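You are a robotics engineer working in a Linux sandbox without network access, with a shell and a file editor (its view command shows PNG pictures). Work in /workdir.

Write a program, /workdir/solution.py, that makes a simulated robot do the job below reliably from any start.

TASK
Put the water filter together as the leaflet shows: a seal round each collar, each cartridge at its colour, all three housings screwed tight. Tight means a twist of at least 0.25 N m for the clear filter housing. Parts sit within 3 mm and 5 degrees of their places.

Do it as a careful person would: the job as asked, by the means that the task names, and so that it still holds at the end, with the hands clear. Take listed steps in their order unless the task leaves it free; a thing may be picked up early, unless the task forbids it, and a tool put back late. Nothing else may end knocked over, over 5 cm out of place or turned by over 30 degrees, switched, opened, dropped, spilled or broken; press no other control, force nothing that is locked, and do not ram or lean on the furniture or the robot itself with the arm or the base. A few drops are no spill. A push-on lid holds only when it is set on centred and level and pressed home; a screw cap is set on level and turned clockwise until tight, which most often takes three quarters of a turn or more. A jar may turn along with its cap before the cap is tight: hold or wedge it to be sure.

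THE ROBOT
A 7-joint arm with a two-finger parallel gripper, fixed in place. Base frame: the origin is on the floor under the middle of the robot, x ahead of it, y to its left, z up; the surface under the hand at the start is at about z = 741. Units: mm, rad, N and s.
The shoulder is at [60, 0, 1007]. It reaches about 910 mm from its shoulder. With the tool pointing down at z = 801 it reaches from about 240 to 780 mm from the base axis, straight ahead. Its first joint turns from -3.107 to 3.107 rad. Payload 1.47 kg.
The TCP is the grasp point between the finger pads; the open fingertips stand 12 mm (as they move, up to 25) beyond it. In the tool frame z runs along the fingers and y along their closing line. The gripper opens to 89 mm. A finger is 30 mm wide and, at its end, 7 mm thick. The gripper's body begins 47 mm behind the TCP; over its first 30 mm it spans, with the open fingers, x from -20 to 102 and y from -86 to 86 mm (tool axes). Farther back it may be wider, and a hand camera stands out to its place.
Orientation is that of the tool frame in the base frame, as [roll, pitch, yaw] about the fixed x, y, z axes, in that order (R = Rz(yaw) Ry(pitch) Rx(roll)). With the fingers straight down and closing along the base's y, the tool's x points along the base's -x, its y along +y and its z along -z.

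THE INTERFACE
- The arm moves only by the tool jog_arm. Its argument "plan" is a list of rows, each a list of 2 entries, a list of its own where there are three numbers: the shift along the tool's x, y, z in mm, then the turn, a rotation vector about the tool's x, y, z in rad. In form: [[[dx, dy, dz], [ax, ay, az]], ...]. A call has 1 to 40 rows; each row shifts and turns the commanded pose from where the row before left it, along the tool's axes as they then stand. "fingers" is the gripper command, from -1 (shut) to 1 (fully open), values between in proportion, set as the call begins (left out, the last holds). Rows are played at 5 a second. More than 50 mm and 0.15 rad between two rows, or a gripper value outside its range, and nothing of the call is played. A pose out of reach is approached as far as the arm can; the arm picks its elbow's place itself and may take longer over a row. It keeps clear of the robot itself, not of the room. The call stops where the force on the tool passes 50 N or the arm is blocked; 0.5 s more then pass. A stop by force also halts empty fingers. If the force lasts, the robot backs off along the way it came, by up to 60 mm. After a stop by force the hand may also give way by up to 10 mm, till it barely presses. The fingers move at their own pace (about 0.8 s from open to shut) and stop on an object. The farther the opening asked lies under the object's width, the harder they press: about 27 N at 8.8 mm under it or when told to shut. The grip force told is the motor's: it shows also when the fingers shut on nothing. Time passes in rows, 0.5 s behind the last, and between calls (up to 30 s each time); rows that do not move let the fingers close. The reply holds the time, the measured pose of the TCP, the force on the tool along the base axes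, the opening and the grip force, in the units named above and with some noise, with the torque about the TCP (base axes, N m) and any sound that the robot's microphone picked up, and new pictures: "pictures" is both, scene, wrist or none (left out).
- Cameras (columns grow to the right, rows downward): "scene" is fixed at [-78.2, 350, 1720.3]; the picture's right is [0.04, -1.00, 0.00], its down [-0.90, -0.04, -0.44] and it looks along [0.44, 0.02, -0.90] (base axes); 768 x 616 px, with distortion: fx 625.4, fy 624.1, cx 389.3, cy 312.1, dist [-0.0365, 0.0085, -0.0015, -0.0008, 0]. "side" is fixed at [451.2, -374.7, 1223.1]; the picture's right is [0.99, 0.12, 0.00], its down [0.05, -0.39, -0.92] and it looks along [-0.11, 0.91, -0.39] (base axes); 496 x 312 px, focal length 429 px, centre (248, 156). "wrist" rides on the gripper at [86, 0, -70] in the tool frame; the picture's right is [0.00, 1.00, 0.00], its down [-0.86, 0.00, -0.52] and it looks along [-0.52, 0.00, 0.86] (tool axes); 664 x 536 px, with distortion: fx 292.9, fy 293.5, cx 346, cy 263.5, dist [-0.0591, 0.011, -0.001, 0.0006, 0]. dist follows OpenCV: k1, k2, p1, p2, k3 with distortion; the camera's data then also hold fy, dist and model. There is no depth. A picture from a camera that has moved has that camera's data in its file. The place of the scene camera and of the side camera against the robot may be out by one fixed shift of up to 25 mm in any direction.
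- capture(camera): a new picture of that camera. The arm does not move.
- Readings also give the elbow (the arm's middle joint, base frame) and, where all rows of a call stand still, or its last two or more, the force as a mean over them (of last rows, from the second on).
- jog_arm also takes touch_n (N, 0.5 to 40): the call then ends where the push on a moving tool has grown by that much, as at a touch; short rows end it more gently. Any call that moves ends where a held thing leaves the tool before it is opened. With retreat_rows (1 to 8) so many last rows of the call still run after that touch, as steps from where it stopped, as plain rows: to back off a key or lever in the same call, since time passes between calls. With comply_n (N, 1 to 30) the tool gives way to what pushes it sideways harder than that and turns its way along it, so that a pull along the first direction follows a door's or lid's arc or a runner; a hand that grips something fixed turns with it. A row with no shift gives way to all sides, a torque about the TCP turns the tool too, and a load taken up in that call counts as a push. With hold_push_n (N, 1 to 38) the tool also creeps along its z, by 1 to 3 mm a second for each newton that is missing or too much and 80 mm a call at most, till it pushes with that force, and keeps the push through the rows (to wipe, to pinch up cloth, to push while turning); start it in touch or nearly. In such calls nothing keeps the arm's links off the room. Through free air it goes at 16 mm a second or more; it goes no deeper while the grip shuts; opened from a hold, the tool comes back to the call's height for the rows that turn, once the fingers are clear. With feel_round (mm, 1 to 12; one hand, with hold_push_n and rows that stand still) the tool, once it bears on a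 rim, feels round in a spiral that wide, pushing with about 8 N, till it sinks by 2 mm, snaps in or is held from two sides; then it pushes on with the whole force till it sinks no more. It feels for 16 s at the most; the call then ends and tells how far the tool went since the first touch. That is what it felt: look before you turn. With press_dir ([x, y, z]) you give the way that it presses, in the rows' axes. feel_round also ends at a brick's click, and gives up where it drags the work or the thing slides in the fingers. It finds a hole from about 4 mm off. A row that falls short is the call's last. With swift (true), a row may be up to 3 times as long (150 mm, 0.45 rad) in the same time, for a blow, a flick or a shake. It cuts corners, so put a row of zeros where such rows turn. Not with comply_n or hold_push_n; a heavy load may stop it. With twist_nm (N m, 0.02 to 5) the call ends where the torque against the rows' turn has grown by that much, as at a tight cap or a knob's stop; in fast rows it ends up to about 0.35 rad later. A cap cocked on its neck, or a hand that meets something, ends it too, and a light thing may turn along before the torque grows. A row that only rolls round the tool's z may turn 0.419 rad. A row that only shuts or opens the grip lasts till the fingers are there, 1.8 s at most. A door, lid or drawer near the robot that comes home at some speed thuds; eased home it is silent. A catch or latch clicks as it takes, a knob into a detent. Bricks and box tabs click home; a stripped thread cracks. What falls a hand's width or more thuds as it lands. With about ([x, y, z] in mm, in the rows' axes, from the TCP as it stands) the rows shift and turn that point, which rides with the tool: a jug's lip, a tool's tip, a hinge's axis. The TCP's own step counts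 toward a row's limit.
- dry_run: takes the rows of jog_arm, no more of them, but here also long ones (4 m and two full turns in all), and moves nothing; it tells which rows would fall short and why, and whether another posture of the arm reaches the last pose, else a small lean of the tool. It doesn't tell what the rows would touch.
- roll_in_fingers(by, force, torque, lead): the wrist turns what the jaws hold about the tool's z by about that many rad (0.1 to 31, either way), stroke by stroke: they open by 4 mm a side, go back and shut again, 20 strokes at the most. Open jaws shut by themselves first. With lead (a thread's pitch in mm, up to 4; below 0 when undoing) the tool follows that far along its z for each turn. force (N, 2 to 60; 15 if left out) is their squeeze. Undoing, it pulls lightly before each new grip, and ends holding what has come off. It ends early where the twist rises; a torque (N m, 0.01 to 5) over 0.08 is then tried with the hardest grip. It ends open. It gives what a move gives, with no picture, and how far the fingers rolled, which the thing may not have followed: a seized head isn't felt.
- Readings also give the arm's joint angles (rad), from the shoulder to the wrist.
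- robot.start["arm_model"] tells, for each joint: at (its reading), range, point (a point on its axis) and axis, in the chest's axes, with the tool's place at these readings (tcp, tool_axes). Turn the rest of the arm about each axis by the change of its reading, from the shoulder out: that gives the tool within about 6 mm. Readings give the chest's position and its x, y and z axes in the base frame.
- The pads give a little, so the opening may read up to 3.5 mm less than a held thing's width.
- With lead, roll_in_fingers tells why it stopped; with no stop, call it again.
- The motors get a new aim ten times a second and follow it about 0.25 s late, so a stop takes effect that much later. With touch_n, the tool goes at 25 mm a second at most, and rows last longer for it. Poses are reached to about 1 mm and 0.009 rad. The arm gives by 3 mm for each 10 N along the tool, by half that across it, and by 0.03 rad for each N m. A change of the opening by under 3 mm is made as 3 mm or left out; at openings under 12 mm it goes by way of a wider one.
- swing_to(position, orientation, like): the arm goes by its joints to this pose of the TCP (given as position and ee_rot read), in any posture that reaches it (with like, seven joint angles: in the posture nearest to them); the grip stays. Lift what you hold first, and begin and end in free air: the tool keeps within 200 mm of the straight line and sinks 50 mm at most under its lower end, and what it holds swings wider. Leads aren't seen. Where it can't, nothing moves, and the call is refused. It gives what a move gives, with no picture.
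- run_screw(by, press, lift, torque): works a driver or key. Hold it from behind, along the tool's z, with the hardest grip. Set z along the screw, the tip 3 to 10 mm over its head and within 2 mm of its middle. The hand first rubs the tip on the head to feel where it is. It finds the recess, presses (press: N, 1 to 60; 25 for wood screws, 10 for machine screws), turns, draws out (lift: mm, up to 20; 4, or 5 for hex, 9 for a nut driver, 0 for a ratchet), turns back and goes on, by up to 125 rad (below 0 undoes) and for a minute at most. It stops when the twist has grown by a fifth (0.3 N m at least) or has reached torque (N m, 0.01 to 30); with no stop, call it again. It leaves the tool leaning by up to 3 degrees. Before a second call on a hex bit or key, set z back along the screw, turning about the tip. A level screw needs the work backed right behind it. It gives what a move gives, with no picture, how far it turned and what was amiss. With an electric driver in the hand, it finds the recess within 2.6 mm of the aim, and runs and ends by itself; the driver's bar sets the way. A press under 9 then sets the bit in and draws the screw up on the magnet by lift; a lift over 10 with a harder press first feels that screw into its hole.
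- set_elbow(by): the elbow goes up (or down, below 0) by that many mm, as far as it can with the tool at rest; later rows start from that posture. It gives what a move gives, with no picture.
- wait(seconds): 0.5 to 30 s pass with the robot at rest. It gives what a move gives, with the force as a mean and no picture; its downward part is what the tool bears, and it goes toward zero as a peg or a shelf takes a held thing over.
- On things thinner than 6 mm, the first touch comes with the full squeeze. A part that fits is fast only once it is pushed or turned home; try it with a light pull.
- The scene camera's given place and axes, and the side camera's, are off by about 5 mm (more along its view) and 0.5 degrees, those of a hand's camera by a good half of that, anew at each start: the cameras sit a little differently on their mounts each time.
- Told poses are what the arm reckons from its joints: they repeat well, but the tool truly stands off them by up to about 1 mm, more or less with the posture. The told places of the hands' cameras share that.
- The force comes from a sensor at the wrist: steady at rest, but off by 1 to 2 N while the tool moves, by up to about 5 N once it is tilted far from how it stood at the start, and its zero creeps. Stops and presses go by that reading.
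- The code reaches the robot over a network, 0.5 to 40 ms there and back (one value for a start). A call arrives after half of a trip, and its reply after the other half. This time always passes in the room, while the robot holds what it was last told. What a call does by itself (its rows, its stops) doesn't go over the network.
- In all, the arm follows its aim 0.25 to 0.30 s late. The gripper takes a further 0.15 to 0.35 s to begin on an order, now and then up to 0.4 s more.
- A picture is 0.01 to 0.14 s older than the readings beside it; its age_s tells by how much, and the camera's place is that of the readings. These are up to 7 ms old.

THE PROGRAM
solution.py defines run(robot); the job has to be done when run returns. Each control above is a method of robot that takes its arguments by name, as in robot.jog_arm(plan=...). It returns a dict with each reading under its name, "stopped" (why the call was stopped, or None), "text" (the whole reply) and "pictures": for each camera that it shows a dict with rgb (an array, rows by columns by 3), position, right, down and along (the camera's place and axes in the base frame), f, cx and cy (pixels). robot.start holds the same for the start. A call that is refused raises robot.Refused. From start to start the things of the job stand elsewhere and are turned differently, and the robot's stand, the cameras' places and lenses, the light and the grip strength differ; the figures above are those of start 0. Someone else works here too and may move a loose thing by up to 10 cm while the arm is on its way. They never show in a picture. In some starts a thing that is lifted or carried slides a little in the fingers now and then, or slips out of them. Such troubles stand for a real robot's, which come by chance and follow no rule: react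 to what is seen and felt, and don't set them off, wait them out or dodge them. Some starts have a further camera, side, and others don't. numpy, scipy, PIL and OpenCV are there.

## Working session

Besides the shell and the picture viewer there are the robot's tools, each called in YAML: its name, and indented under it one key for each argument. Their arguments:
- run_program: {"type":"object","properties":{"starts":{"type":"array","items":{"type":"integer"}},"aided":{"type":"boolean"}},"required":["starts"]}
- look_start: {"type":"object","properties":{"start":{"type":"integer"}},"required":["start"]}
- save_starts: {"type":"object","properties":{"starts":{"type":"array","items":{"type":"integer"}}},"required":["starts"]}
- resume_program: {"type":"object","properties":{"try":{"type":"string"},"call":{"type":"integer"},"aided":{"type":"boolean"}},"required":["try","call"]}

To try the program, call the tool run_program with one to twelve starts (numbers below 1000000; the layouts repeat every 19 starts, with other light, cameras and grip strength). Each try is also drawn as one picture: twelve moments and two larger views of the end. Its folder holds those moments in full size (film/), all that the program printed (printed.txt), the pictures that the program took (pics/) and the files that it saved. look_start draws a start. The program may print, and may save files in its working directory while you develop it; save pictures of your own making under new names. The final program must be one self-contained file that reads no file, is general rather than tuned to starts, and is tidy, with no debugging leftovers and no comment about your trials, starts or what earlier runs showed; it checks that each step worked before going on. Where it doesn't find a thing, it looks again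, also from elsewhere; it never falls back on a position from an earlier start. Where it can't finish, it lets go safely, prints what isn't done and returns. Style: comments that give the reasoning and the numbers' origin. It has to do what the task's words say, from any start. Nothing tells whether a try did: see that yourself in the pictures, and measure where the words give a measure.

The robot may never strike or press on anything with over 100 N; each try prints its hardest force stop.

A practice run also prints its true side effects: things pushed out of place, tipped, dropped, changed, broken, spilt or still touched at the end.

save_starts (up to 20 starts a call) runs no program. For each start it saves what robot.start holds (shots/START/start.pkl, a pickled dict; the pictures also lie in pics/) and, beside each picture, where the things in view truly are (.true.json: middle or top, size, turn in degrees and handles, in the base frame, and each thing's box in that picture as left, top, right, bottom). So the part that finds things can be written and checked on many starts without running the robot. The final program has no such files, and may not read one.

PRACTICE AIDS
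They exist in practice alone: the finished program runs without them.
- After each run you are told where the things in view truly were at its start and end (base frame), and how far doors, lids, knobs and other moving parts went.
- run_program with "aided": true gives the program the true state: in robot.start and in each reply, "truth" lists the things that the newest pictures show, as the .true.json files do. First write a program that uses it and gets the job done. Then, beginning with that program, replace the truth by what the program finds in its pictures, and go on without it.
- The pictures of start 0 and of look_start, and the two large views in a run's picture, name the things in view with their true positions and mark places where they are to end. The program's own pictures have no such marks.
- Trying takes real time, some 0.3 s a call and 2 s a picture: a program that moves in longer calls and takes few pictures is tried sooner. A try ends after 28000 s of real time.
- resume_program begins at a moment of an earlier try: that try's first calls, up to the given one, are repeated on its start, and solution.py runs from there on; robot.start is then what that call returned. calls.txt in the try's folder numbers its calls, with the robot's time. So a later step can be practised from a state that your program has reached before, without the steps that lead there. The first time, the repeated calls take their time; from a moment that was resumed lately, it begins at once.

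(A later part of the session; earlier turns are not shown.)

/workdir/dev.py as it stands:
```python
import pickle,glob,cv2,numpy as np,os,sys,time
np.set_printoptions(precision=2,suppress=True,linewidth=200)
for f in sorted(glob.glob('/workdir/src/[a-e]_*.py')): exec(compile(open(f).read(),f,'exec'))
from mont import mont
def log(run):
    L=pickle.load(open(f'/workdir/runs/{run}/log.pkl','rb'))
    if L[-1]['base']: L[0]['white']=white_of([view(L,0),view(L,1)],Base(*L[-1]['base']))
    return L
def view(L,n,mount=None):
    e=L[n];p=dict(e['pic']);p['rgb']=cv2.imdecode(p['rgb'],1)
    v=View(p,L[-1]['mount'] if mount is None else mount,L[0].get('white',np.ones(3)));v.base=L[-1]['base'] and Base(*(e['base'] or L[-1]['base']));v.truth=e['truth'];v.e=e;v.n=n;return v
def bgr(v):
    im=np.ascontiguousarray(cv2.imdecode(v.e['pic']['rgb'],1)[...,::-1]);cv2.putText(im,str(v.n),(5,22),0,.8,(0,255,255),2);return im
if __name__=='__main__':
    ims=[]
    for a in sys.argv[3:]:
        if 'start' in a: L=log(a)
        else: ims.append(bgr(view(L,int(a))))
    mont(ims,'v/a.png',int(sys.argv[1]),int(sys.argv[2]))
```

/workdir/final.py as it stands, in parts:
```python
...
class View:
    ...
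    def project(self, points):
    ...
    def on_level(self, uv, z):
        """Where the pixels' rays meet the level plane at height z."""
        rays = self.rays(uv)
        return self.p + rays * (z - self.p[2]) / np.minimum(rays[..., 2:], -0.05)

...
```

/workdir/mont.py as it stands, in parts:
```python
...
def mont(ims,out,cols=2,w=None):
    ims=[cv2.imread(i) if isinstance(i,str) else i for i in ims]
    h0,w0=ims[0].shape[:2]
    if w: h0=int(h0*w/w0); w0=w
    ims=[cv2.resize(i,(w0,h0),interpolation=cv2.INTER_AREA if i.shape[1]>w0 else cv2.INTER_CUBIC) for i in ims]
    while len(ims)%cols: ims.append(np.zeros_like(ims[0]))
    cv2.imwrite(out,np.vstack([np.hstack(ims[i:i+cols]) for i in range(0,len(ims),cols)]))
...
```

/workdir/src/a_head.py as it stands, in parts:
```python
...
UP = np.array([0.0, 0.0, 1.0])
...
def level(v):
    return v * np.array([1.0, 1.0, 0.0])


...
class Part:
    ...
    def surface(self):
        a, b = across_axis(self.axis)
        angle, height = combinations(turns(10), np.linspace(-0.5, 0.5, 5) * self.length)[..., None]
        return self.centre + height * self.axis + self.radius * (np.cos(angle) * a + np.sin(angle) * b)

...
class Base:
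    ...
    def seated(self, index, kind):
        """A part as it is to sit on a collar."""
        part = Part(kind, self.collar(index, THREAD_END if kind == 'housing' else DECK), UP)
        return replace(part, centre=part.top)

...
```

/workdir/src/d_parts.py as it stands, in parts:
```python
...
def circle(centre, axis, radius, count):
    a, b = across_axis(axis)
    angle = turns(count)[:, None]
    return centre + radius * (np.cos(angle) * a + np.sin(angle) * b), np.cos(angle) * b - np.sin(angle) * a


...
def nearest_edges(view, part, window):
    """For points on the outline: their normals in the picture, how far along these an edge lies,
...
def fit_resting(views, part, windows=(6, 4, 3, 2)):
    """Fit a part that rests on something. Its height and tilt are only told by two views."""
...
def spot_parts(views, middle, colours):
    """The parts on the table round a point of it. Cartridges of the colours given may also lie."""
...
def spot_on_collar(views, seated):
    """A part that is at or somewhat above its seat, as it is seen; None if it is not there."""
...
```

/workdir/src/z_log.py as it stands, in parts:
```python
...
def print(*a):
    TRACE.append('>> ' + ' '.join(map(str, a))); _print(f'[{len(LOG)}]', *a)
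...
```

```bash
cd /workdir && grep -n -E "^(>>|!!|inspect|hand)" runs/017_start6/trace.txt | cut -c1-220; echo; grep -n -B14 -A3 "inspect 1 seal" runs/017_start6/trace.txt | head -60 | cut -c1-250
```

```text
47:hand seal seen [ 0.   0.  -0.5] tilt 1 true (array([-0.1,  0.3,  0.1]), 0)
59:inspect 0 seal (array([ 0.3, -0.5,  3.5]), 2, np.float64(1.0))
75:hand seal seen [0.  0.  1.5] tilt 1 true (array([0.6, 0.2, 0.3]), 0)
86:inspect 1 seal (array([0.3, 0.6, 8.7]), 13, np.float64(1.0))
87:>> Collar 2: the seal does not sit right.
103:inspect 1 seal (array([0.3, 0.7, 8.9]), 13, np.float64(1.0))
108:inspect 1 seal (array([0.2, 0.6, 9.2]), 13, np.float64(1.0))
109:>> Collar 2: the seal does not sit right.
125:inspect 1 seal (array([0.2, 0.5, 8.7]), 13, np.float64(1.0))
130:inspect 1 seal (array([0.2, 0.6, 8.9]), 13, np.float64(1.0))
131:>> Collar 2: the seal does not sit right.
147:inspect 1 seal (array([0.2, 0.5, 8.5]), 13, np.float64(1.0))
152:inspect 1 seal (array([0.3, 0.6, 8.6]), 13, np.float64(1.0))
153:>> Collar 2: the seal does not sit right.
169:inspect 1 seal (array([0. , 0.6, 8.6]), 12, np.float64(1.0))
174:inspect 1 seal (array([0.1, 0.6, 8.7]), 13, np.float64(1.0))
175:>> Collar 2: the seal does not sit right.
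191:inspect 1 seal (array([-0.2,  0.7,  9.6]), 12, np.float64(1.0))
196:inspect 1 seal (array([-0.1,  0.6,  9.1]), 12, np.float64(1.0))
197:>> Collar 2: the seal does not sit right.
212:!! ('the arm fell short of its aim',)
213:>> Collar 2, seal: the arm fell short of its aim.
220:inspect 1 seal (array([0.2, 0.5, 9. ]), 13, np.float64(1.0))
221:>> Collar 2: the seal does not sit right.
223:>> Not done: seal on collar 2, seal on collar 3, white cartridge on collar 1, black cartridge on collar 2, orange cartridge on collar 3, housing on collar 1, housing on collar 2, housing on collar 3.

72-120.1 play<move<lift<pick_seal<fit_seal n4 {} p[440.7 321.4 797.2] e[-0.4  0.5  0. ] F[-0.1, 0.0, 0.0] T-0.01 w7.6 q[ 0.5  0.4  0.2  2.1 -0.1  0.7 -1.6]  
73-128.0 play<travel<go_best<carry_to_collar<fit_seal n36 {} p[559.5 387.4 845.8] e[-0.6 -0.1 -0.5] F[-0.2, -0.1, 0.2] T-0.01 w7.6 q[ 0.9  0.7 -0.3  1.4  0.2  1.   1.6]  
74-PIC 24 ['carry_to_collar', 'fit_seal', 'complete', 'run']
75-hand seal seen [0.  0.  1.5] tilt 1 true (array([0.6, 0.2, 0.3]), 0)
76-129.1 play<move<trim<fit_seal<complete n2 {} p[560.3 387.  824.8] e[-0.3 -0.5 -0.5] F[0.0, 0.1, 0.1] T-0.02 w7.6 q[ 0.9  0.7 -0.3  1.5  0.2  1.   1.6]  
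77-129.9 play<move<trim<fit_seal<complete n1 {} p[560.3 387.2 825.3] e[-0.1 -0.6  0.1] F[-0.1, 0.0, 0.0] T-0.01 w7.6 q[ 0.9  0.7 -0.3  1.5  0.2  1.   1.6]  
78-132.5 play<feel<fit_seal<complete<run n13 {'touch_n': 2} p[560.7 388.3 813. ] e[0.3 0.5 6.8] F[-0.3, -0.1, 0.8] T0.0 w7.6 q[ 0.9  0.7 -0.3  1.5  0.3  1.   1.6]  stopped in row 10: the force on the tool changed by as much as was asked; the commande
79-133.8 set_opening<release<fit_seal<complete<run n2 {'fingers': -0.6629213483146068} p[560.7 388.3 813. ] e[0. 0. 0.] F[-0.2, 0.0, 0.3] T0.0 w14.9 q[ 0.9  0.7 -0.3  1.5  0.3  1.   1.6]  
80-135.4 play<move<fit_seal<complete<run n5 {} p[559.5 388.1 863.2] e[-1.2 -0.2  0.2] F[-0.1, 0.0, 0.0] T0.0 w14.9 q[ 0.9  0.7 -0.3  1.4  0.2  1.1  1.6]  
81-137.3 set_opening<view_of<stereo<inspect<_inspect n2 {'fingers': 1.0} p[559.5 388.2 863.4] e[-1.2 -0.1  0.4] F[0.0, 0.0, 0.3] T0.0 w88.8 q[ 0.9  0.7 -0.3  1.4  0.2  1.1  1.6]  
82-140.9 play<travel<go_best<view_of<stereo n15 {} p[529.8 407.1 950. ] e[-1.4 -0.5 -0. ] F[0.1, 0.1, -0.2] T-0.01 w88.8 q[ 0.9  0.5 -0.1  1.5 -0.2  1.1  0.2]  
83-PIC 25 ['view_of', 'stereo', 'inspect', '_inspect']
84-142.9 play<travel<go_best<view_of<stereo n6 {} p[576.  348.5 950.3] e[-0.4 -0.1  0.3] F[-0.4, -0.1, 0.1] T-0.01 w88.8 q[ 0.5  0.5  0.   1.5  0.2  1.1 -0.2]  
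85-PIC 26 ['view_of', 'stereo', 'inspect', '_inspect']
86:inspect 1 seal (array([0.3, 0.6, 8.7]), 13, np.float64(1.0))
87->> Collar 2: the seal does not sit right.
88-144.6 play<travel<go_best<view_of<stereo n5 {} p[ 570.1  306.6 1077. ] e[-1.6 -0.2  0.9] F[-0.2, 0.5, 0.2] T-0.01 w88.8 q[ 0.4  0.2 -0.   1.5  0.3  1.2 -0.3]  
89-PIC 27 ['view_of', 'stereo', 'look_at', 'find']
90-146.7 play<travel<go_best<view_of<stereo n7 {} p[ 487.6  413.6 1076. ] e[-1.7 -0.7 -0.1] F[0.4, 0.0, -0.5] T0.01 w88.8 q[ 0.8  0.2  0.1  1.5 -0.3  1.2  0.3]  
91-PIC 28 ['view_of', 'stereo', 'look_at', 'find']
92-150.4 play<travel<go_best<centre_seal<fit_seal n11 {} p[580.5 398.  844.2] e[-0.4 -0.8 -0.2] F[-0.4, 0.1, 0.5] T0.0 w88.8 q[ 0.6  0.8  0.1  1.3 -0.1  1.1 -0.6]  
93-154.4 play<feel<centre_seal<fit_seal<complete n17 {'touch_n': 4.0} p[580.1 398.5 795.2] e[-0.8 -0.3  0.8] F[-0.1, 0.0, 0.3] T0.0 w88.8 q[ 0.6  0.8  0.1  1.3 -0.1  1.  -0.6]  
94-155.8 set_opening<centre_seal<fit_seal<complete<run n2 {'fingers': 0.6179775280898876} p[580.1 398.5 795.2] e[-0.8 -0.3  0.8] F[-0.1, -0.1, 0.3] T0.0 w71.6 q[ 0.6  0.8  0.1  1.3 -0.1  1.  -0.6]  
95-157.1 set_opening<centre_seal<fit_seal<complete<run n2 {'fingers': 0.2584269662921348} p[581.  398.6 795.4] e[ 0.1 -0.2  1. ] F[2.4, -0.2, 0.6] T0.0 w56.7 q[ 0.6  0.8  0.1  1.3 -0.1  1.  -0.6]  
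96-158.4 set_opening<centre_seal<fit_seal<complete<run n2 {'fingers': 0.6179775280898876} p[580.1 398.7 795.6] e[-0.8 -0.1  1.2] F[-0.2, 0.0, 0.3] T0.0 w71.6 q[ 0.6  0.8  0.1  1.3 -0.1  1.  -0.6]  
97-160.0 play<move<centre_seal<fit_seal<complete n5 {} p[580.  398.3 845.6] e[-0.9 -0.5  1.2] F[0.0, 0.2, 0.5] T-0.01 w71.6 q[ 0.6  0.8  0.1  1.3 -0.1  1.1 -0.6]  
98-161.6 set_opening<view_of<stereo<inspect<_inspect n2 {'fingers': 1.0} p[580.  398.4 845.6] e[-0.9 -0.4  1.2] F[-0.2, 0.1, 0.3] T-0.01 w88.8 q[ 0.6  0.8  0.1  1.3 -0.1  1.1 -0.6]  
99-164.0 play<travel<go_best<view_of<stereo n9 {} p[530.6 407.  951.6] e[-0.6 -0.6  1.6] F[0.2, -0.1, 0.4] T0.0 w88.8 q[ 0.8  0.5 -0.   1.5 -0.2  1.1  0.2]  
100-PIC 29 ['view_of', 'stereo', 'inspect', '_inspect']
101-166.0 play<travel<go_best<view_of<stereo n6 {} p[575.9 347.9 951.2] e[-0.5 -0.7  1.2] F[-0.3, 0.2, 0.3] T-0.01 w88.8 q[ 0.5  0.5  0.1  1.5  0.2  1.1 -0.2]  
102-PIC 30 ['view_of', 'stereo', 'inspect', '_inspect']
103:inspect 1 seal (array([0.3, 0.7, 8.9]), 13, np.float64(1.0))
104-167.5 play<travel<go_best<view_of<stereo n4 {} p[575.9 347.9 951.2] e[-0.5 -0.7  1.2] F[-0.3, 0.2, 0.3] T0.0 w88.8 q[ 0.5  0.5  0.1  1.5  0.2  1.1 -0.2]  
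105-PIC 31 ['view_of', 'stereo', 'inspect', '_inspect']
106-170.1 play<travel<go_best<view_of<stereo n6 {} p[530.1 407.  949.7] e[-1.1 -0.6 -0.3] F[0.0, -0.2, 0.1] T0.0 w88.8 q[ 0.8  0.5 -0.   1.5 -0.2  1.1  0.2]  
107-PIC 32 ['view_of', 'stereo', 'inspect', '_inspect']
108:inspect 1 seal (array([0.2, 0.6, 9.2]), 13, np.float64(1.0))
109->> Collar 2: the seal does not sit right.
110-171.8 play<travel<go_best<view_of<stereo n5 {} p[ 487.3  413.5 1076.5] e[-1.9 -0.8  0.4] F[0.0, 0.0, 0.0] T0.0 w88.8 q[ 0.9  0.2  0.   1.5 -0.3  1.2  0.3]  
111-PIC 33 ['view_of', 'stereo', 'look_at', 'find']
112-174.7 play<travel<go_best<view_of<stereo n7 {} p[ 570.5  306.6 1076.8] e[-1.1 -0.2  0.7] F[-0.2, 0.0, 0.1] T0.0 w88.8 q[ 0.5  0.2 -0.1  1.5  0.3  1.2 -0.3]  
113-PIC 34 ['view_of', 'stereo', 'look_at', 'find']
114-178.5 play<travel<go_best<centre_seal<fit_seal n8 {} p[580.3 397.4 844.9] e[-0.6 -1.4  0.5] F[-0.3, 0.0, 0.2] T-0.01 w88.8 q[ 0.7  0.8 -0.   1.3  0.   1.1 -0.6]  
115-182.5 play<feel<centre_seal<fit_seal<complete n17 {'touch_n': 4.0} p[580.1 398.2 795.8] e[-0.8 -0.6  1.4] F[-0.1, 0.1, 0.2] T0.0 w88.8 q[ 0.7  0.8 -0.   1.3  0.   1.  -0.6]  
116-183.8 set_opening<centre_seal<fit_seal<complete<run n2 {'fingers': 0.6179775280898876} p[580.1 398.2 795.7] e[-0.8 -0.6  1.3] F[0.0, 0.1, 0.3] T-0.01 w71.6 q[ 0.7  0.8 -0.   1.3  0.   1.  -0.6]  
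117-185.2 set_opening<centre_seal<fit_seal<complete<run n2 {'fingers': 0.2584269662921348} p[580.9 397.9 796.2] e[-0.  -0.9  1.8] F[2.3, 0.0, 0.5] T-0.01 w57.2 q[ 0.7  0.8 -0.   1.3  0.   1.  -0.6]  
118-186.8 set_opening<centre_seal<fit_seal<complete<run n2 {'fingers': 0.6179775280898876} p[580.4 398.1 796. ] e[-0.5 -0.7  1.6] F[-0.2, 0.2, 0.1] T-0.01 w72.1 q[ 0.7  0.8 -0.   1.3  0.   1.  -0.6]  
119-188.3 play<move<centre_seal<fit_seal<complete n5 {} p[580.1 397.9 846.7] e[-0.8 -0.9  2.3] F[-0.3, 0.1, 0.2] T-0.01 w72.1 q[ 0.7  0.8 -0.   1.3  0.   1.1 -0.6]  
120-189.7 set_opening<view_of<stereo<inspect<_inspect n2 {'fingers': 1.0} p[580.1 398.1 845.7] e[-0.8 -0.7  1.3] F[-0.3, 0.1, 0.2] T-0.01 w88.8 q[ 0.7  0.8 -0.   1.3  0.   1.1 -0.6]  
121-192.3 play<travel<go_best<view_of<stereo n10 {} p[575.9 348.2 952.2] e[-0.5 -0.4  2.2] F[-0.2, 0.2, 0.2] T-0.01 w88.8 q[ 0.5  0.5 -0.   1.5  0.3  1.2 -0.2]  
122-PIC 35 ['view_of', 'stereo', 'inspect', '_inspect']
123-194.3 play<travel<go_best<view_of<stereo n7 {} p[530.6 407.4 951.9] e[-0.6 -0.2  1.9] F[0.0, 0.1, 0.0] T-0.01 w88.8 q[ 0.9  0.5 -0.2  1.5 -0.2  1.1  0.1]  
124-PIC 36 ['view_of', 'stereo', 'inspect', '_inspect']
125:inspect 1 seal (array([0.2, 0.5, 8.7]), 13, np.float64(1.0))
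126-195.8 play<travel<go_best<view_of<stereo n4 {} p[530.7 407.3 951.9] e[-0.5 -0.3  1.9] F[0.0, 0.0, 0.1] T-0.01 w88.8 q[ 0.9  0.5 -0.2  1.5 -0.2  1.1  0.1]  
127-PIC 37 ['view_of', 'stereo', 'inspect', '_inspect']
128-197.8 play<travel<go_best<view_of<stereo n6 {} p[575.8 347.7 951.9] e[-0.6 -0.9  1.9] F[-0.3, 0.0, 0.3] T-0.01 w88.8 q[ 0.6  0.5 -0.1  1.5  0.3  1.1 -0.2]  
129-PIC 38 ['view_of', 'stereo', 'inspect', '_inspect']
130:inspect 1 seal (array([0.2, 0.6, 8.9]), 13, np.float64(1.0))
131->> Collar 2: the seal does not sit right.
```

```bash
cd /workdir && cat > t3.py <<'EOF'
from dev import *
def crop(v,p,size=480,over=True,pad=8):
    uv=v.project(p.surface());c=(uv.max(0)+uv.min(0))/2;h=np.ptp(uv,axis=0).max()/2+pad;k=size/2/h
    im=cv2.warpAffine(bgr(v),np.array([[k,0,size/2-k*c[0]],[0,k,size/2-k*c[1]]]),(size,size),flags=cv2.INTER_CUBIC)
    if over:
        P,N,m,_=nearest_edges(v,p,2)
        for u,mm in zip(v.project(P),m): cv2.circle(im,tuple(np.int32(((u-c)*k+size/2)*16)),24,(0,255,0) if abs(mm)<=1 else (0,0,255),-1,cv2.LINE_AA,4)
    cv2.putText(im,f'{v.n} {p.kind} {p.score:.2f}',(5,20),0,.6,(0,255,255),2)
    return im
def mid(v,B): return level(v.on_level(np.array([346.,178]),B.centre[2]+40))+UP*B.centre[2]
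EOF
cat > t6.py <<'EOF'
from t3 import *
ims=[]
L=log('017_start6');B=Base(*L[-1]['base'])
vs=[view(L,25),view(L,26)];p=spot_on_collar(vs,B.seated(1,'seal'));print(p, [t for t in vs[0].truth if 'ring' in str(t).lower() or 'seal' in str(t).lower()])
ims+=[crop(v,p,over=False,pad=25) for v in vs]+[bgr(view(L,24))]
print(L[24]['pose'],L[24]['held'])
L=log('017_start3');B=Base(*L[-1]['base'])
vs=[view(L,33),view(L,34)];p=spot_on_collar(vs,B.seated(2,'seal'));print(p)
print(L[32]['pose'],L[32]['held'])
ims+=[crop(v,p,over=False,pad=25) for v in vs]+[bgr(view(L,32))]
mont(ims,'v/a.png',3)
EOF
python3 t6.py; cat mont.py; sed -n 205,214p runs/017_start6/trace.txt | cut -c1-250; grep -B4 "fell short" runs/017_start3/trace.txt | cut -c1-250
```

```text
Part(kind='seal', centre=array([581.31, 399.49, 781.84]), axis=array([0.03, 0.23, 0.97]), corner=np.float64(-2.986378357505975), score=np.float64(1.0)) [{'name': 'red seal ring', 'centre': [653.0, 351.0, 774.0], 'size': [58.0, 58.0, 4.0], 'yaw': 116.0, 'tilt': 0, 'foot_top_z': [772.0, 776.0]}, {'name': 'red seal ring', 'centre': [582.0, 399.0, 782.0], 'size': [58.0, 58.0, 4.0], 'yaw': 132.0, 'tilt': 15, 'foot_top_z': [769.0, 794.0]}, {'name': 'red seal ring', 'centre': [494.0, 256.0, 748.0], 'size': [58.0, 58.0, 4.0], 'yaw': -34.0, 'tilt': 0, 'foot_top_z': [746.0, 750.0]}, {'name': 'seal rest', 'centre': [424.0, 304.0, 740.0], 'size': [250.0, 36.0, 12.0], 'yaw': -34.0, 'tilt': 0, 'foot_top_z': [734.0, 746.0]}]
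(array([559.5, 387.4, 845.8]), array([[ 0.5 , -0.87,  0.  ],
       [-0.87, -0.5 ,  0.  ],
       [-0.  , -0.  , -1.  ]])) ('seal', array([  0.57, -23.73,  24.14]), array([ 0.  , -0.02, -1.  ]))
Part(kind='seal', centre=array([637.76, 302.41, 789.51]), axis=array([0.16, 0.07, 0.98]), corner=np.float64(-2.003915848101509), score=np.float64(0.6666666666666666))
(array([631.9, 273.7, 850.9]), array([[ 0.98,  0.17, -0.  ],
       [ 0.17, -0.98,  0.  ],
       [ 0.  , -0.  , -1.  ]])) ('seal', array([  0.33, -24.62,  24.  ]), array([-0.01, -0.  , -1.  ]))
import cv2,sys,numpy as np
def mont(ims,out,cols=2,w=None):
    ims=[cv2.imread(i) if isinstance(i,str) else i for i in ims]
    h0,w0=ims[0].shape[:2]
    if w: h0=int(h0*w/w0); w0=w
    ims=[cv2.resize(i,(w0,h0),interpolation=cv2.INTER_AREA if i.shape[1]>w0 else cv2.INTER_CUBIC) for i in ims]
    while len(ims)%cols: ims.append(np.zeros_like(ims[0]))
    cv2.imwrite(out,np.vstack([np.hstack(ims[i:i+cols]) for i in range(0,len(ims),cols)]))
if __name__=='__main__': mont(sys.argv[4:],sys.argv[1],int(sys.argv[2]),int(sys.argv[3]))
296.5 set_opening<centre_seal<fit_seal<complete<run n2 {'fingers': 0.2584269662921348} p[581.1 398.5 799.3] e[ 0.2 -0.3  4.9] F[1.9, 0.1, 0.9] T-0.01 w58.1 q[ 0.6  0.8  0.1  1.3 -0.1  1.  -0.7]  
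297.8 set_opening<centre_seal<fit_seal<complete<run n2 {'fingers': 0.6179775280898876} p[580.6 398.6 799.1] e[-0.3 -0.2  4.7] F[-0.1, 0.0, 0.3] T-0.01 w71.6 q[ 0.6  0.8  0.1  1.3 -0.1  1.  -0.7]  
299.4 play<move<centre_seal<fit_seal<complete n5 {} p[579.8 398.6 849. ] e[-1.1 -0.2  4.6] F[-0.3, 0.2, 0.1] T0.0 w71.6 q[ 0.5  0.8  0.2  1.3 -0.1  1.1 -0.7]  
300.9 set_opening<view_of<stereo<inspect<_inspect n2 {'fingers': 1.0} p[579.8 398.6 849. ] e[-1.1 -0.2  4.6] F[-0.1, 0.1, 0.4] T0.0 w88.3 q[ 0.5  0.8  0.2  1.3 -0.1  1.1 -0.7]  
303.5 play<travel<go_best<view_of<stereo n10 {} p[530.3 406.2 954. ] e[-0.9 -1.4  4. ] F[0.0, 0.0, 0.3] T-0.01 w88.3 q[ 0.8  0.5 -0.   1.5 -0.2  1.1  0.2]  
PIC 59 ['view_of', 'stereo', 'inspect', '_inspect']
305.4 play<travel<go_best<view_of<stereo n6 {} p[575.3 348.  955. ] e[-1.1 -0.6  5. ] F[-0.4, 0.2, 0.4] T-0.02 w88.3 q[ 0.5  0.5  0.1  1.5  0.2  1.1 -0.2]  
!! ('the arm fell short of its aim',)
>> Collar 2, seal: the arm fell short of its aim.
306.3 set_opening<release<recover<complete<run n2 {'fingers': 1.0} p[575.2 348.2 955. ] e[-0.1  0.2  0. ] F[-0.3, 0.1, 0.3] T-0.02 w88.3 q[ 0.5  0.5  0.1  1.5  0.2  1.1 -0.2]  
303.4 set_opening<view_of<stereo<inspect<_inspect n2 {'fingers': 1.0} p[627.3 298.8 853.4] e[-0.8  0.8  4.4] F[-0.5, -1.1, -0.1] T0.01 w88.9 q[ 0.9  0.8 -0.6  1.4  0.5  1.1 -0.1]  
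305.8 play<travel<go_best<view_of<stereo n9 {} p[579.6 315.4 958.8] e[-1.   0.4  4.2] F[-0.3, -1.1, -0.2] T0.06 w88.9 q[ 1.2  0.5 -0.8  1.5  0.2  1.1 -0.1]  
PIC 61 ['view_of', 'stereo', 'inspect', '_inspect']
308.5 play<travel<go_best<view_of<stereo n10 {} p[614.6 249.8 960. ] e[-0.6  0.6  5.4] F[-0.8, -1.5, 0.4] T-0.01 w88.9 q[ 0.8  0.5 -0.6  1.5  0.5  1.2 -0.4]  
!! ('the arm fell short of its aim',)
>> Collar 3, seal: the arm fell short of its aim.
```

View /workdir/v/a.png

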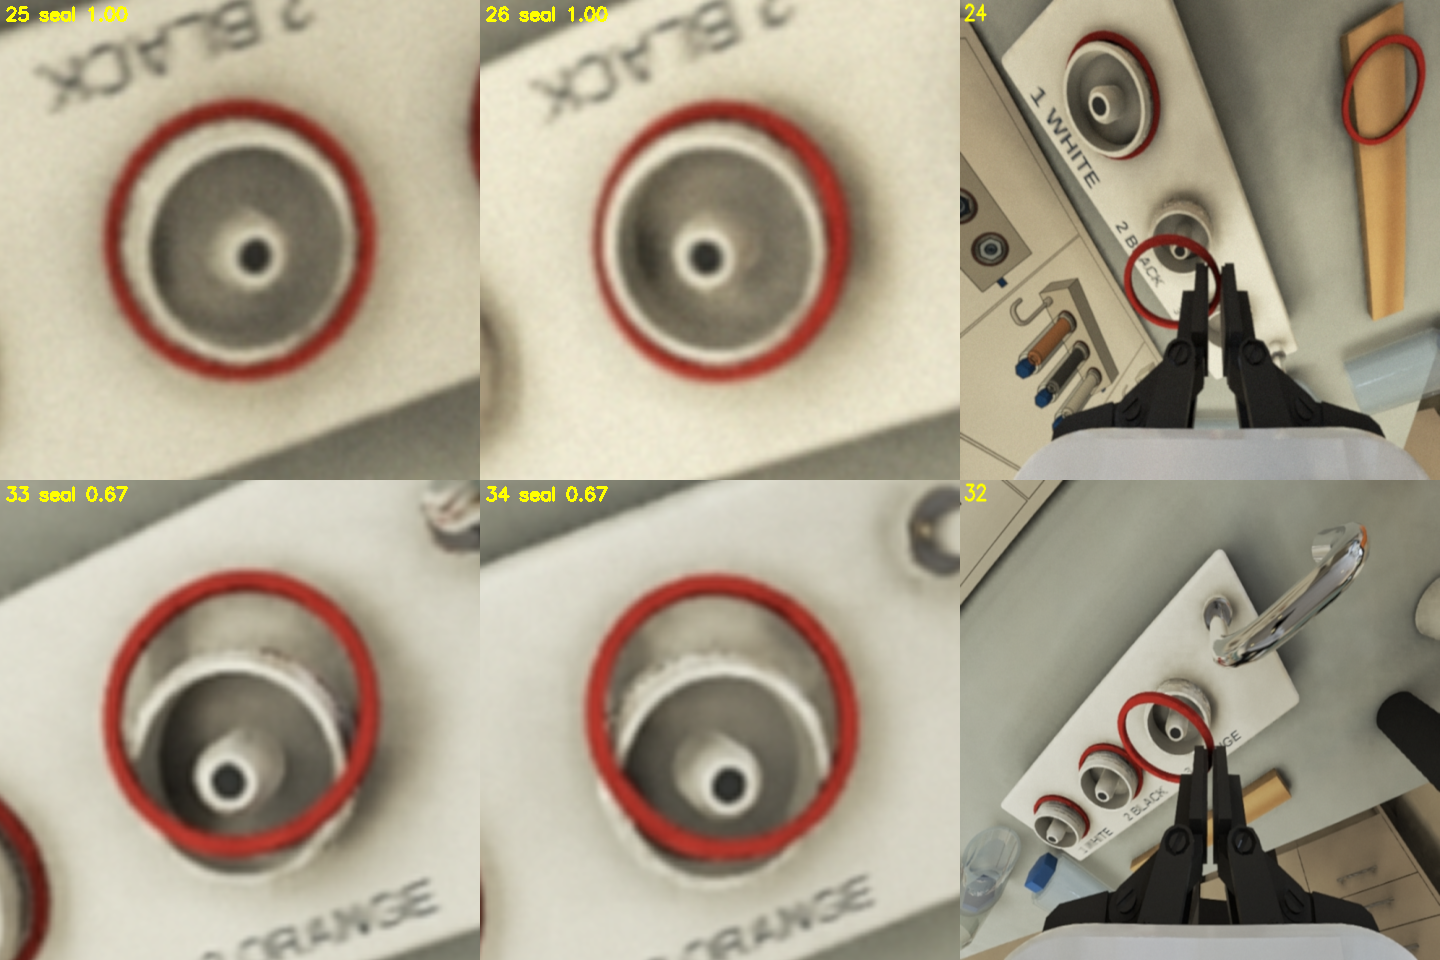

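```bash
cd /workdir && grep -n -E "^(>>|!!|inspect|hand|PIC .*approach)" runs/017_start13/trace.txt | cut -c1-180 | tail -42
```

```text
160:hand black seen [ 0.   0.  -0.2] tilt 0 true (array([-0.7, -0.4,  0.7]), 0)
173:inspect 1 black (array([ 0.3,  0.1, -2.2]), 0, np.float64(0.89))
179:PIC 47 ['approach', 'grasp', 'pick_standing', 'fetch']
190:hand orange seen [ 0.   0.  -0.2] tilt 0 true (array([-0.1,  0.5,  0.3]), 0)
203:inspect 2 orange (array([ 0.2,  0.5, -1.5]), 1, np.float64(0.98))
209:PIC 53 ['approach', 'grasp', 'pick_lying', 'fetch']
218:!! ('no free spot for the housing is within reach',)
219:>> Collar 1, housing: no free spot for the housing is within reach.
231:inspect 0 housing None
232:>> inspect: none 0 housing
238:PIC 58 ['approach', 'grasp', 'pick_lying', 'fetch']
246:!! ('no free spot for the housing is within reach',)
247:>> Collar 1, housing: no free spot for the housing is within reach.
259:inspect 0 housing None
260:>> inspect: none 0 housing
266:PIC 63 ['approach', 'grasp', 'pick_lying', 'fetch']
275:!! ('no free spot for the housing is within reach',)
276:>> Collar 1, housing: no free spot for the housing is within reach.
288:inspect 0 housing None
289:>> inspect: none 0 housing
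295:PIC 68 ['approach', 'grasp', 'pick_lying', 'fetch']
314:PIC 71 ['approach', 'grasp', 'fetch', 'set_housing_on']
322:!! ('the fingers shut to 39.9 mm on the housing, not to 34.2 mm',)
323:>> Collar 1, housing: the fingers shut to 39.9 mm on the housing, not to 34.2 mm.
331:inspect 0 housing None
332:>> inspect: none 0 housing
338:PIC 76 ['approach', 'grasp', 'fetch', 'set_housing_on']
343:!! ('the fingers shut to 39.9 mm on the housing, not to 34.2 mm',)
344:>> Collar 1, housing: the fingers shut to 39.9 mm on the housing, not to 34.2 mm.
352:inspect 0 housing None
353:>> inspect: none 0 housing
359:PIC 81 ['approach', 'grasp', 'fetch', 'set_housing_on']
364:!! ('the fingers shut to 39.9 mm on the housing, not to 34.2 mm',)
365:>> Collar 1, housing: the fingers shut to 39.9 mm on the housing, not to 34.2 mm.
373:inspect 0 housing None
374:>> inspect: none 0 housing
380:PIC 86 ['approach', 'grasp', 'fetch', 'set_housing_on']
386:!! ('the fingers shut to 39.9 mm on the housing, not to 34.2 mm',)
387:>> Collar 1, housing: the fingers shut to 39.9 mm on the housing, not to 34.2 mm.
395:inspect 0 housing None
396:>> inspect: none 0 housing
398:>> Not done: housing on collar 1, housing on collar 2, housing on collar 3.
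```

```bash
cd /workdir && sed -n 204,230p runs/017_start13/trace.txt | cut -c1-200; sed -n 296,322p runs/017_start13/trace.txt | cut -c1-200; cat > t6.py <<'EOF'
from t3 import *
ims=[]
L=log('017_start13');B=Base(*L[-1]['base'])
vs=[view(L,69),view(L,70)];F=[p for p in spot_parts(vs,mid(vs[0],B),[]) if p.kind=='housing' and not p.lying];p=F[0];print(p,np.degrees(p.corner)%60)
v=view(L,71);s=fit_resting([v],p,windows=(8,6,4,3));print(s,np.degrees(s.corner)%60);s2=fit_resting(vs+[v],s,windows=(3,3,2));print(s2,np.degrees(s2.corner)%60)
print([t for t in v.truth if 'housing' in t['name']])
ims+=[crop(v,p) for v in vs]+[crop(v,s2)]
for n in (53,76,81): ims.append(bgr(view(L,n)))
mont(ims,'v/a.png',3)
EOF
python3 t6.py
```

```text
305.0 play<travel<go_best<view_of<stereo n10 {} p[ 273.4  362.5 1096.5] e[-1.4 -1.6 -1.3] F[0.1, 0.1, -0.1] T0.01 w88.9 q[ 0.8 -0.2  0.1  1.9  0.3  1.4 -0.3]  
PIC 51 ['view_of', 'stereo', 'look_at', 'find']
307.5 play<travel<go_best<view_of<stereo n9 {} p[ 147.4  410.8 1097.1] e[-1.2 -2.6 -0.7] F[0.1, 0.0, -0.1] T0.01 w88.9 q[ 1.  -0.3  0.5  1.9 -0.1  1.4  0.2]  
PIC 52 ['view_of', 'stereo', 'look_at', 'find']
312.4 play<travel<go_best<approach<grasp n17 {} p[225.8 410.4 853.6] e[-0.8 -1.2 -0.6] F[0.1, -0.1, 0.1] T0.01 w88.9 q[ 0.9  0.2  0.5  2.1 -0.5  1.1  1.8]  
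PIC 53 ['approach', 'grasp', 'pick_lying', 'fetch']
313.9 set_opening<approach<grasp<pick_lying<fetch n2 {'fingers': 0.6629213483146068} p[225.8 410.3 853.5] e[-0.8 -1.3 -0.7] F[0.2, 0.0, 0.0] T0.01 w73.7 q[ 0.9  0.2  0.5  2.1 -0.5  1.1  1.8]  
314.7 play<move<approach<grasp<pick_lying n1 {} p[225.8 410.3 853.5] e[-1.2 -1.4 -1. ] F[0.2, 0.0, 0.0] T0.01 w73.7 q[ 0.9  0.2  0.5  2.1 -0.5  1.1  1.8]  
318.4 play<feel<grasp<pick_lying<fetch n16 {'touch_n': 4.0} p[245.3 390.6 783.4] e[-0.4 -1.4 -1.2] F[0.0, 0.1, -0.1] T0.03 w73.7 q[ 0.8  0.3  0.4  2.2 -0.6  0.9  1.9]  
319.2 play<move<trim<grasp<pick_lying n1 {} p[245.  392.1 783.5] e[-1.  -0.9 -1.1] F[-0.1, -0.1, -0.1] T0.03 w73.7 q[ 0.8  0.4  0.4  2.2 -0.6  0.9  1.9]  
319.9 play<move<trim<grasp<pick_lying n1 {} p[246.7 391.7 783.5] e[ 0.2 -1.2 -1. ] F[0.0, -0.2, -0.1] T0.02 w73.7 q[ 0.8  0.4  0.4  2.2 -0.6  0.9  1.9]  
320.7 play<move<trim<grasp<pick_lying n1 {} p[245.  392.1 783.3] e[-0.8 -1.  -1.1] F[0.0, 0.0, -0.2] T0.01 w73.7 q[ 0.8  0.4  0.4  2.2 -0.6  0.9  1.9]  
322.8 set_opening<take<lift<grasp<pick_lying n2 {'fingers': -1.0} p[245.  392.  783.4] e[-0.8 -1.1 -1. ] F[0.3, -0.1, -0.2] T0.01 w56.6 q[ 0.8  0.4  0.4  2.2 -0.6  0.9  1.9]  
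324.1 play<move<lift<grasp<pick_lying n4 {} p[245.2 391.5 808.5] e[-0.6 -1.6 -0.9] F[0.1, 0.0, -1.3] T0.01 w56.6 q[ 0.8  0.3  0.5  2.2 -0.6  1.   1.9]  
!! ('no free spot for the housing is within reach',)
>> Collar 1, housing: no free spot for the housing is within reach.
325.2 play<move<recover<complete<run n2 {} p[244.9 391.9 827.8] e[-0.3  0.4 -0.7] F[-0.1, -0.1, -1.2] T0.02 w56.6 q[ 0.8  0.2  0.5  2.2 -0.5  1.   1.8]  
327.8 play<travel<go_best<set_down<recover n10 {} p[250.6 416.2 816.7] e[-0.3  0.3 -0.3] F[-0.1, 0.0, -1.1] T0.01 w56.6 q[ 0.7  0.2  0.5  2.4 -0.8  0.5  1.1]  
329.3 play<feel<set_down<recover<complete n5 {'touch_n': 4} p[251.  415.9 798.1] e[0.1 0.  0.1] F[0.1, 0.0, -1.1] T0.01 w56.6 q[ 0.7  0.2  0.5  2.4 -0.9  0.5  1.2]  
332.2 play<feel<set_down<recover<complete n24 {'touch_n': 3} p[250.9 416.3 783.6] e[ 0.   0.4 21.6] F[0.1, 0.0, 0.1] T0.02 w56.6 q[ 0.8  0.3  0.4  2.4 -1.   0.5  1.2]  stopped in row 11: the force on 
333.5 set_opening<release<set_down<recover<complete n2 {'fingers': 0.6764044943820224} p[250.9 416.2 783.6] e[ 0.  -0.1  0. ] F[0.0, 0.1, 0.0] T0.01 w74.1 q[ 0.8  0.3  0.4  2.4 -1.   0.5  1.2]  
335.7 play<move<set_down<recover<complete n8 {} p[228.9 409.2 857. ] e[-0.3 -1.2 -0.7] F[0.0, 0.2, -0.3] T0.0 w74.1 q[ 0.7 -0.   0.5  2.5 -0.6  0.6  0.9]  
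337.0 set_opening<view_of<stereo<inspect<_inspect n2 {'fingers': 1.0} p[228.9 409.4 857. ] e[-0.3 -1.  -0.7] F[-0.1, 0.2, -0.1] T0.0 w88.9 q[ 0.7 -0.   0.5  2.5 -0.6  0.6  0.9]  
339.4 play<travel<go_best<view_of<stereo n9 {} p[ 426.3  381.4 1095.5] e[ 0.5 -0.6 -0.1] F[0.1, 0.0, -0.1] T0.02 w88.9 q[ 0.6 -0.   0.3  1.8 -0.3  1.2  0.2]  
PIC 54 ['view_of', 'stereo', 'inspect', '_inspect']
341.5 play<travel<go_best<view_of<stereo n7 {} p[ 476.   327.1 1096. ] e[0.2 0.2 0.4] F[-0.1, 0.1, 0.0] T-0.01 w88.9 q[ 0.4 -0.   0.1  1.8  0.3  1.2 -0.2]  
PIC 55 ['view_of', 'stereo', 'inspect', '_inspect']
438.5 set_opening<approach<grasp<pick_lying<fetch n2 {'fingers': 0.6629213483146068} p[648.3  60.3 856.6] e[-2.5  0.1  1.1] F[-0.1, 0.1, 0.0] T-0.02 w74.1 q[ 0.2  0.5 -0.2  1.7  0.5  1.   1.4]  
439.3 play<move<approach<grasp<pick_lying n1 {} p[648.2  60.2 855.6] e[-2.5 -0.5  1.3] F[-0.1, 0.2, -0.1] T0.0 w74.1 q[ 0.2  0.5 -0.2  1.7  0.5  1.   1.4]  
443.0 play<feel<grasp<pick_lying<fetch n16 {'touch_n': 4.0} p[650.   82.9 783.9] e[-2.5 -0.5  1.1] F[-0.3, 0.0, 0.0] T-0.02 w74.1 q[ 0.2  0.6 -0.1  1.7  0.6  0.8  1.3]  
443.8 play<move<trim<grasp<pick_lying n1 {} p[652.2  82.7 784. ] e[-2.7 -1.1  1.2] F[-0.3, 0.1, 0.1] T-0.01 w74.1 q[ 0.2  0.6 -0.1  1.7  0.5  0.8  1.3]  
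444.5 play<move<trim<grasp<pick_lying n1 {} p[652.8  83.1 784.2] e[-2.3 -1.2  1.4] F[-0.3, 0.3, 0.1] T-0.02 w74.1 q[ 0.2  0.6 -0.1  1.7  0.5  0.8  1.3]  
446.6 set_opening<take<lift<grasp<pick_lying n2 {'fingers': -1.0} p[653.   83.4 783.9] e[-2.1 -0.9  1.1] F[0.0, 0.2, 0.0] T-0.03 w57.4 q[ 0.2  0.6 -0.1  1.7  0.5  0.8  1.3]  
448.0 play<move<lift<grasp<pick_lying n4 {} p[652.7  84.  809.4] e[-2.4 -0.3  1.6] F[-0.1, 0.1, -1.1] T-0.01 w57.4 q[ 0.2  0.6 -0.2  1.7  0.5  0.9  1.4]  
454.5 play<travel<go_best<set_down<fetch n25 {} p[282.1 431.1 865.1] e[-0.3  0.8  0.2] F[0.0, 0.5, -1.3] T-0.06 w57.4 q[ 1.5  0.5  0.1  2.  -1.2  1.5  2.6]  
456.8 play<feel<set_down<fetch<set_housing_on n5 {'touch_n': 4} p[281.  430.9 845.6] e[-1.4  0.6 -0.3] F[0.1, 0.4, -1.1] T-0.05 w57.4 q[ 1.5  0.5  0.1  2.  -1.2  1.5  2.6]  
460.1 play<feel<set_down<fetch<set_housing_on n24 {'touch_n': 3} p[281.5 431.3 830.1] e[-0.9  1.  20.2] F[0.0, 0.3, -0.1] T-0.07 w57.4 q[ 1.5  0.6  0.1  2.  -1.2  1.5  2.6]  stopped in row 13: the for
461.4 set_opening<release<set_down<fetch<set_housing_on n2 {'fingers': 0.6943820224719102} p[281.5 431.3 830.1] e[0. 0. 0.] F[0.0, 0.5, 0.1] T-0.06 w75.2 q[ 1.5  0.6  0.1  2.  -1.2  1.5  2.6]  
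463.4 play<move<set_down<fetch<set_housing_on n7 {} p[227.2 443.5 869.6] e[-0.4 -1.  -0.2] F[0.1, 0.3, -0.1] T-0.06 w75.2 q[ 1.5  0.5  0.2  2.  -1.1  1.6  2.6]  
464.9 set_opening<view_of<stereo<look_at<find n2 {'fingers': 1.0} p[227.3 443.4 869.7] e[-0.3 -1.1 -0.1] F[0.1, 0.4, -0.2] T-0.07 w88.9 q[ 1.5  0.5  0.2  2.  -1.1  1.6  2.6]  
470.5 play<travel<go_best<view_of<stereo n25 {} p[ 222.9  450.2 1097.6] e[-0.5 -1.3 -0.2] F[0.0, 0.2, -0.1] T0.0 w88.9 q[ 1.1 -0.   0.2  1.7 -0.2  1.4  0.2]  
PIC 69 ['view_of', 'stereo', 'look_at', 'find']
472.4 play<travel<go_best<view_of<stereo n6 {} p[ 342.8  385.9 1097.8] e[-0.2 -2.   0. ] F[-0.1, 0.2, -0.1] T-0.01 w88.9 q[ 0.8 -0.  -0.   1.7  0.2  1.4 -0.2]  
PIC 70 ['view_of', 'stereo', 'look_at', 'find']
477.0 play<travel<go_best<approach<grasp n16 {} p[284.9 429.4 946.6] e[-0.6 -0.8 -0.2] F[-0.1, 0.2, 0.1] T-0.01 w88.9 q[ 1.   0.1  0.1  2.  -0.   1.  -1. ]  
PIC 71 ['approach', 'grasp', 'fetch', 'set_housing_on']
478.9 set_opening<approach<grasp<fetch<set_housing_on n2 {'fingers': 0.2134831460674158} p[285.1 429.3 946.7] e[-0.4 -0.9 -0.1] F[0.0, 0.1, 0.1] T0.0 w54.0 q[ 0.9  0.1  0.1  2.  -0.   1.  -1. ]  
479.7 play<move<approach<grasp<fetch n1 {} p[285.  429.4 946.7] e[-0.4 -0.9 -0.1] F[0.0, -0.1, 0.1] T-0.01 w54.0 q[ 0.9  0.1  0.1  2.  -0.   1.  -1.1]  
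482.2 play<feel<grasp<fetch<set_housing_on n10 {'touch_n': 4.0} p[284.9 429.8 896.7] e[-0.5 -0.5 -0.1] F[-0.2, 0.0, 0.1] T0.0 w54.0 q[ 0.9  0.1  0.1  2.1 -0.   0.9 -1. ]  
483.0 play<move<trim<grasp<fetch n1 {} p[286.1 430.2 896.8] e[ 0.3 -0.4  0. ] F[-0.2, -0.1, 0.0] T0.0 w54.0 q[ 0.9  0.1  0.1  2.1 -0.   0.9 -1. ]  
483.8 play<move<trim<grasp<fetch n1 {} p[284.9 429.8 896.9] e[-0.4 -0.8  0.2] F[-0.2, 0.0, -0.1] T-0.01 w54.0 q[ 0.9  0.1  0.1  2.1 -0.   0.9 -1. ]  
484.5 play<move<trim<grasp<fetch n1 {} p[285.9 430.1 896.7] e[ 0.2 -0.8  0.1] F[-0.2, 0.0, -0.2] T0.0 w54.0 q[ 0.9  0.1  0.1  2.1 -0.   0.9 -1. ]  
486.1 set_opening<take<lift<grasp<fetch n2 {'fingers': -1.0} p[285.8 430.2 896.8] e[ 0.1 -0.7  0.2] F[-0.3, -0.2, 0.1] T0.0 w39.9 q[ 0.9  0.1  0.1  2.1 -0.   0.9 -1. ]  
!! ('the fingers shut to 39.9 mm on the housing, not to 34.2 mm',)
Part(kind='housing', centre=array([285.55, 430.2 , 817.87]), axis=array([0., 0., 1.]), corner=np.float64(0.0014693417026131843), score=np.float64(0.7)) 0.08418707822230198
Part(kind='housing', centre=array([285.16, 430.5 , 817.87]), axis=array([0., 0., 1.]), corner=np.float64(0.028137459949941997), score=np.float64(0.8214285714285714)) 1.612157701350061
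Part(kind='housing', centre=array([285.42, 430.26, 817.87]), axis=array([0., 0., 1.]), corner=np.float64(0.04465690629760399), score=np.float64(0.7)) 2.558652256963896
[{'name': 'clear filter housing', 'centre': [285.0, 430.0, 819.0], 'size': [58.0, 58.0, 139.0], 'yaw': 151.0, 'tilt': 0, 'foot_top_z': [749.0, 888.0]}, {'name': 'clear filter housing', 'centre': [383.0, 548.0, 778.0], 'size': [58.0, 58.0, 139.0], 'yaw': -166.0, 'tilt': 90, 'foot_top_z': [746.0, 810.0]}, {'name': 'clear filter housing', 'centre': [512.0, 690.0, 778.0], 'size': [58.0, 58.0, 139.0], 'yaw': 19.0, 'tilt': 90, 'foot_top_z': [749.0, 807.0]}]
```

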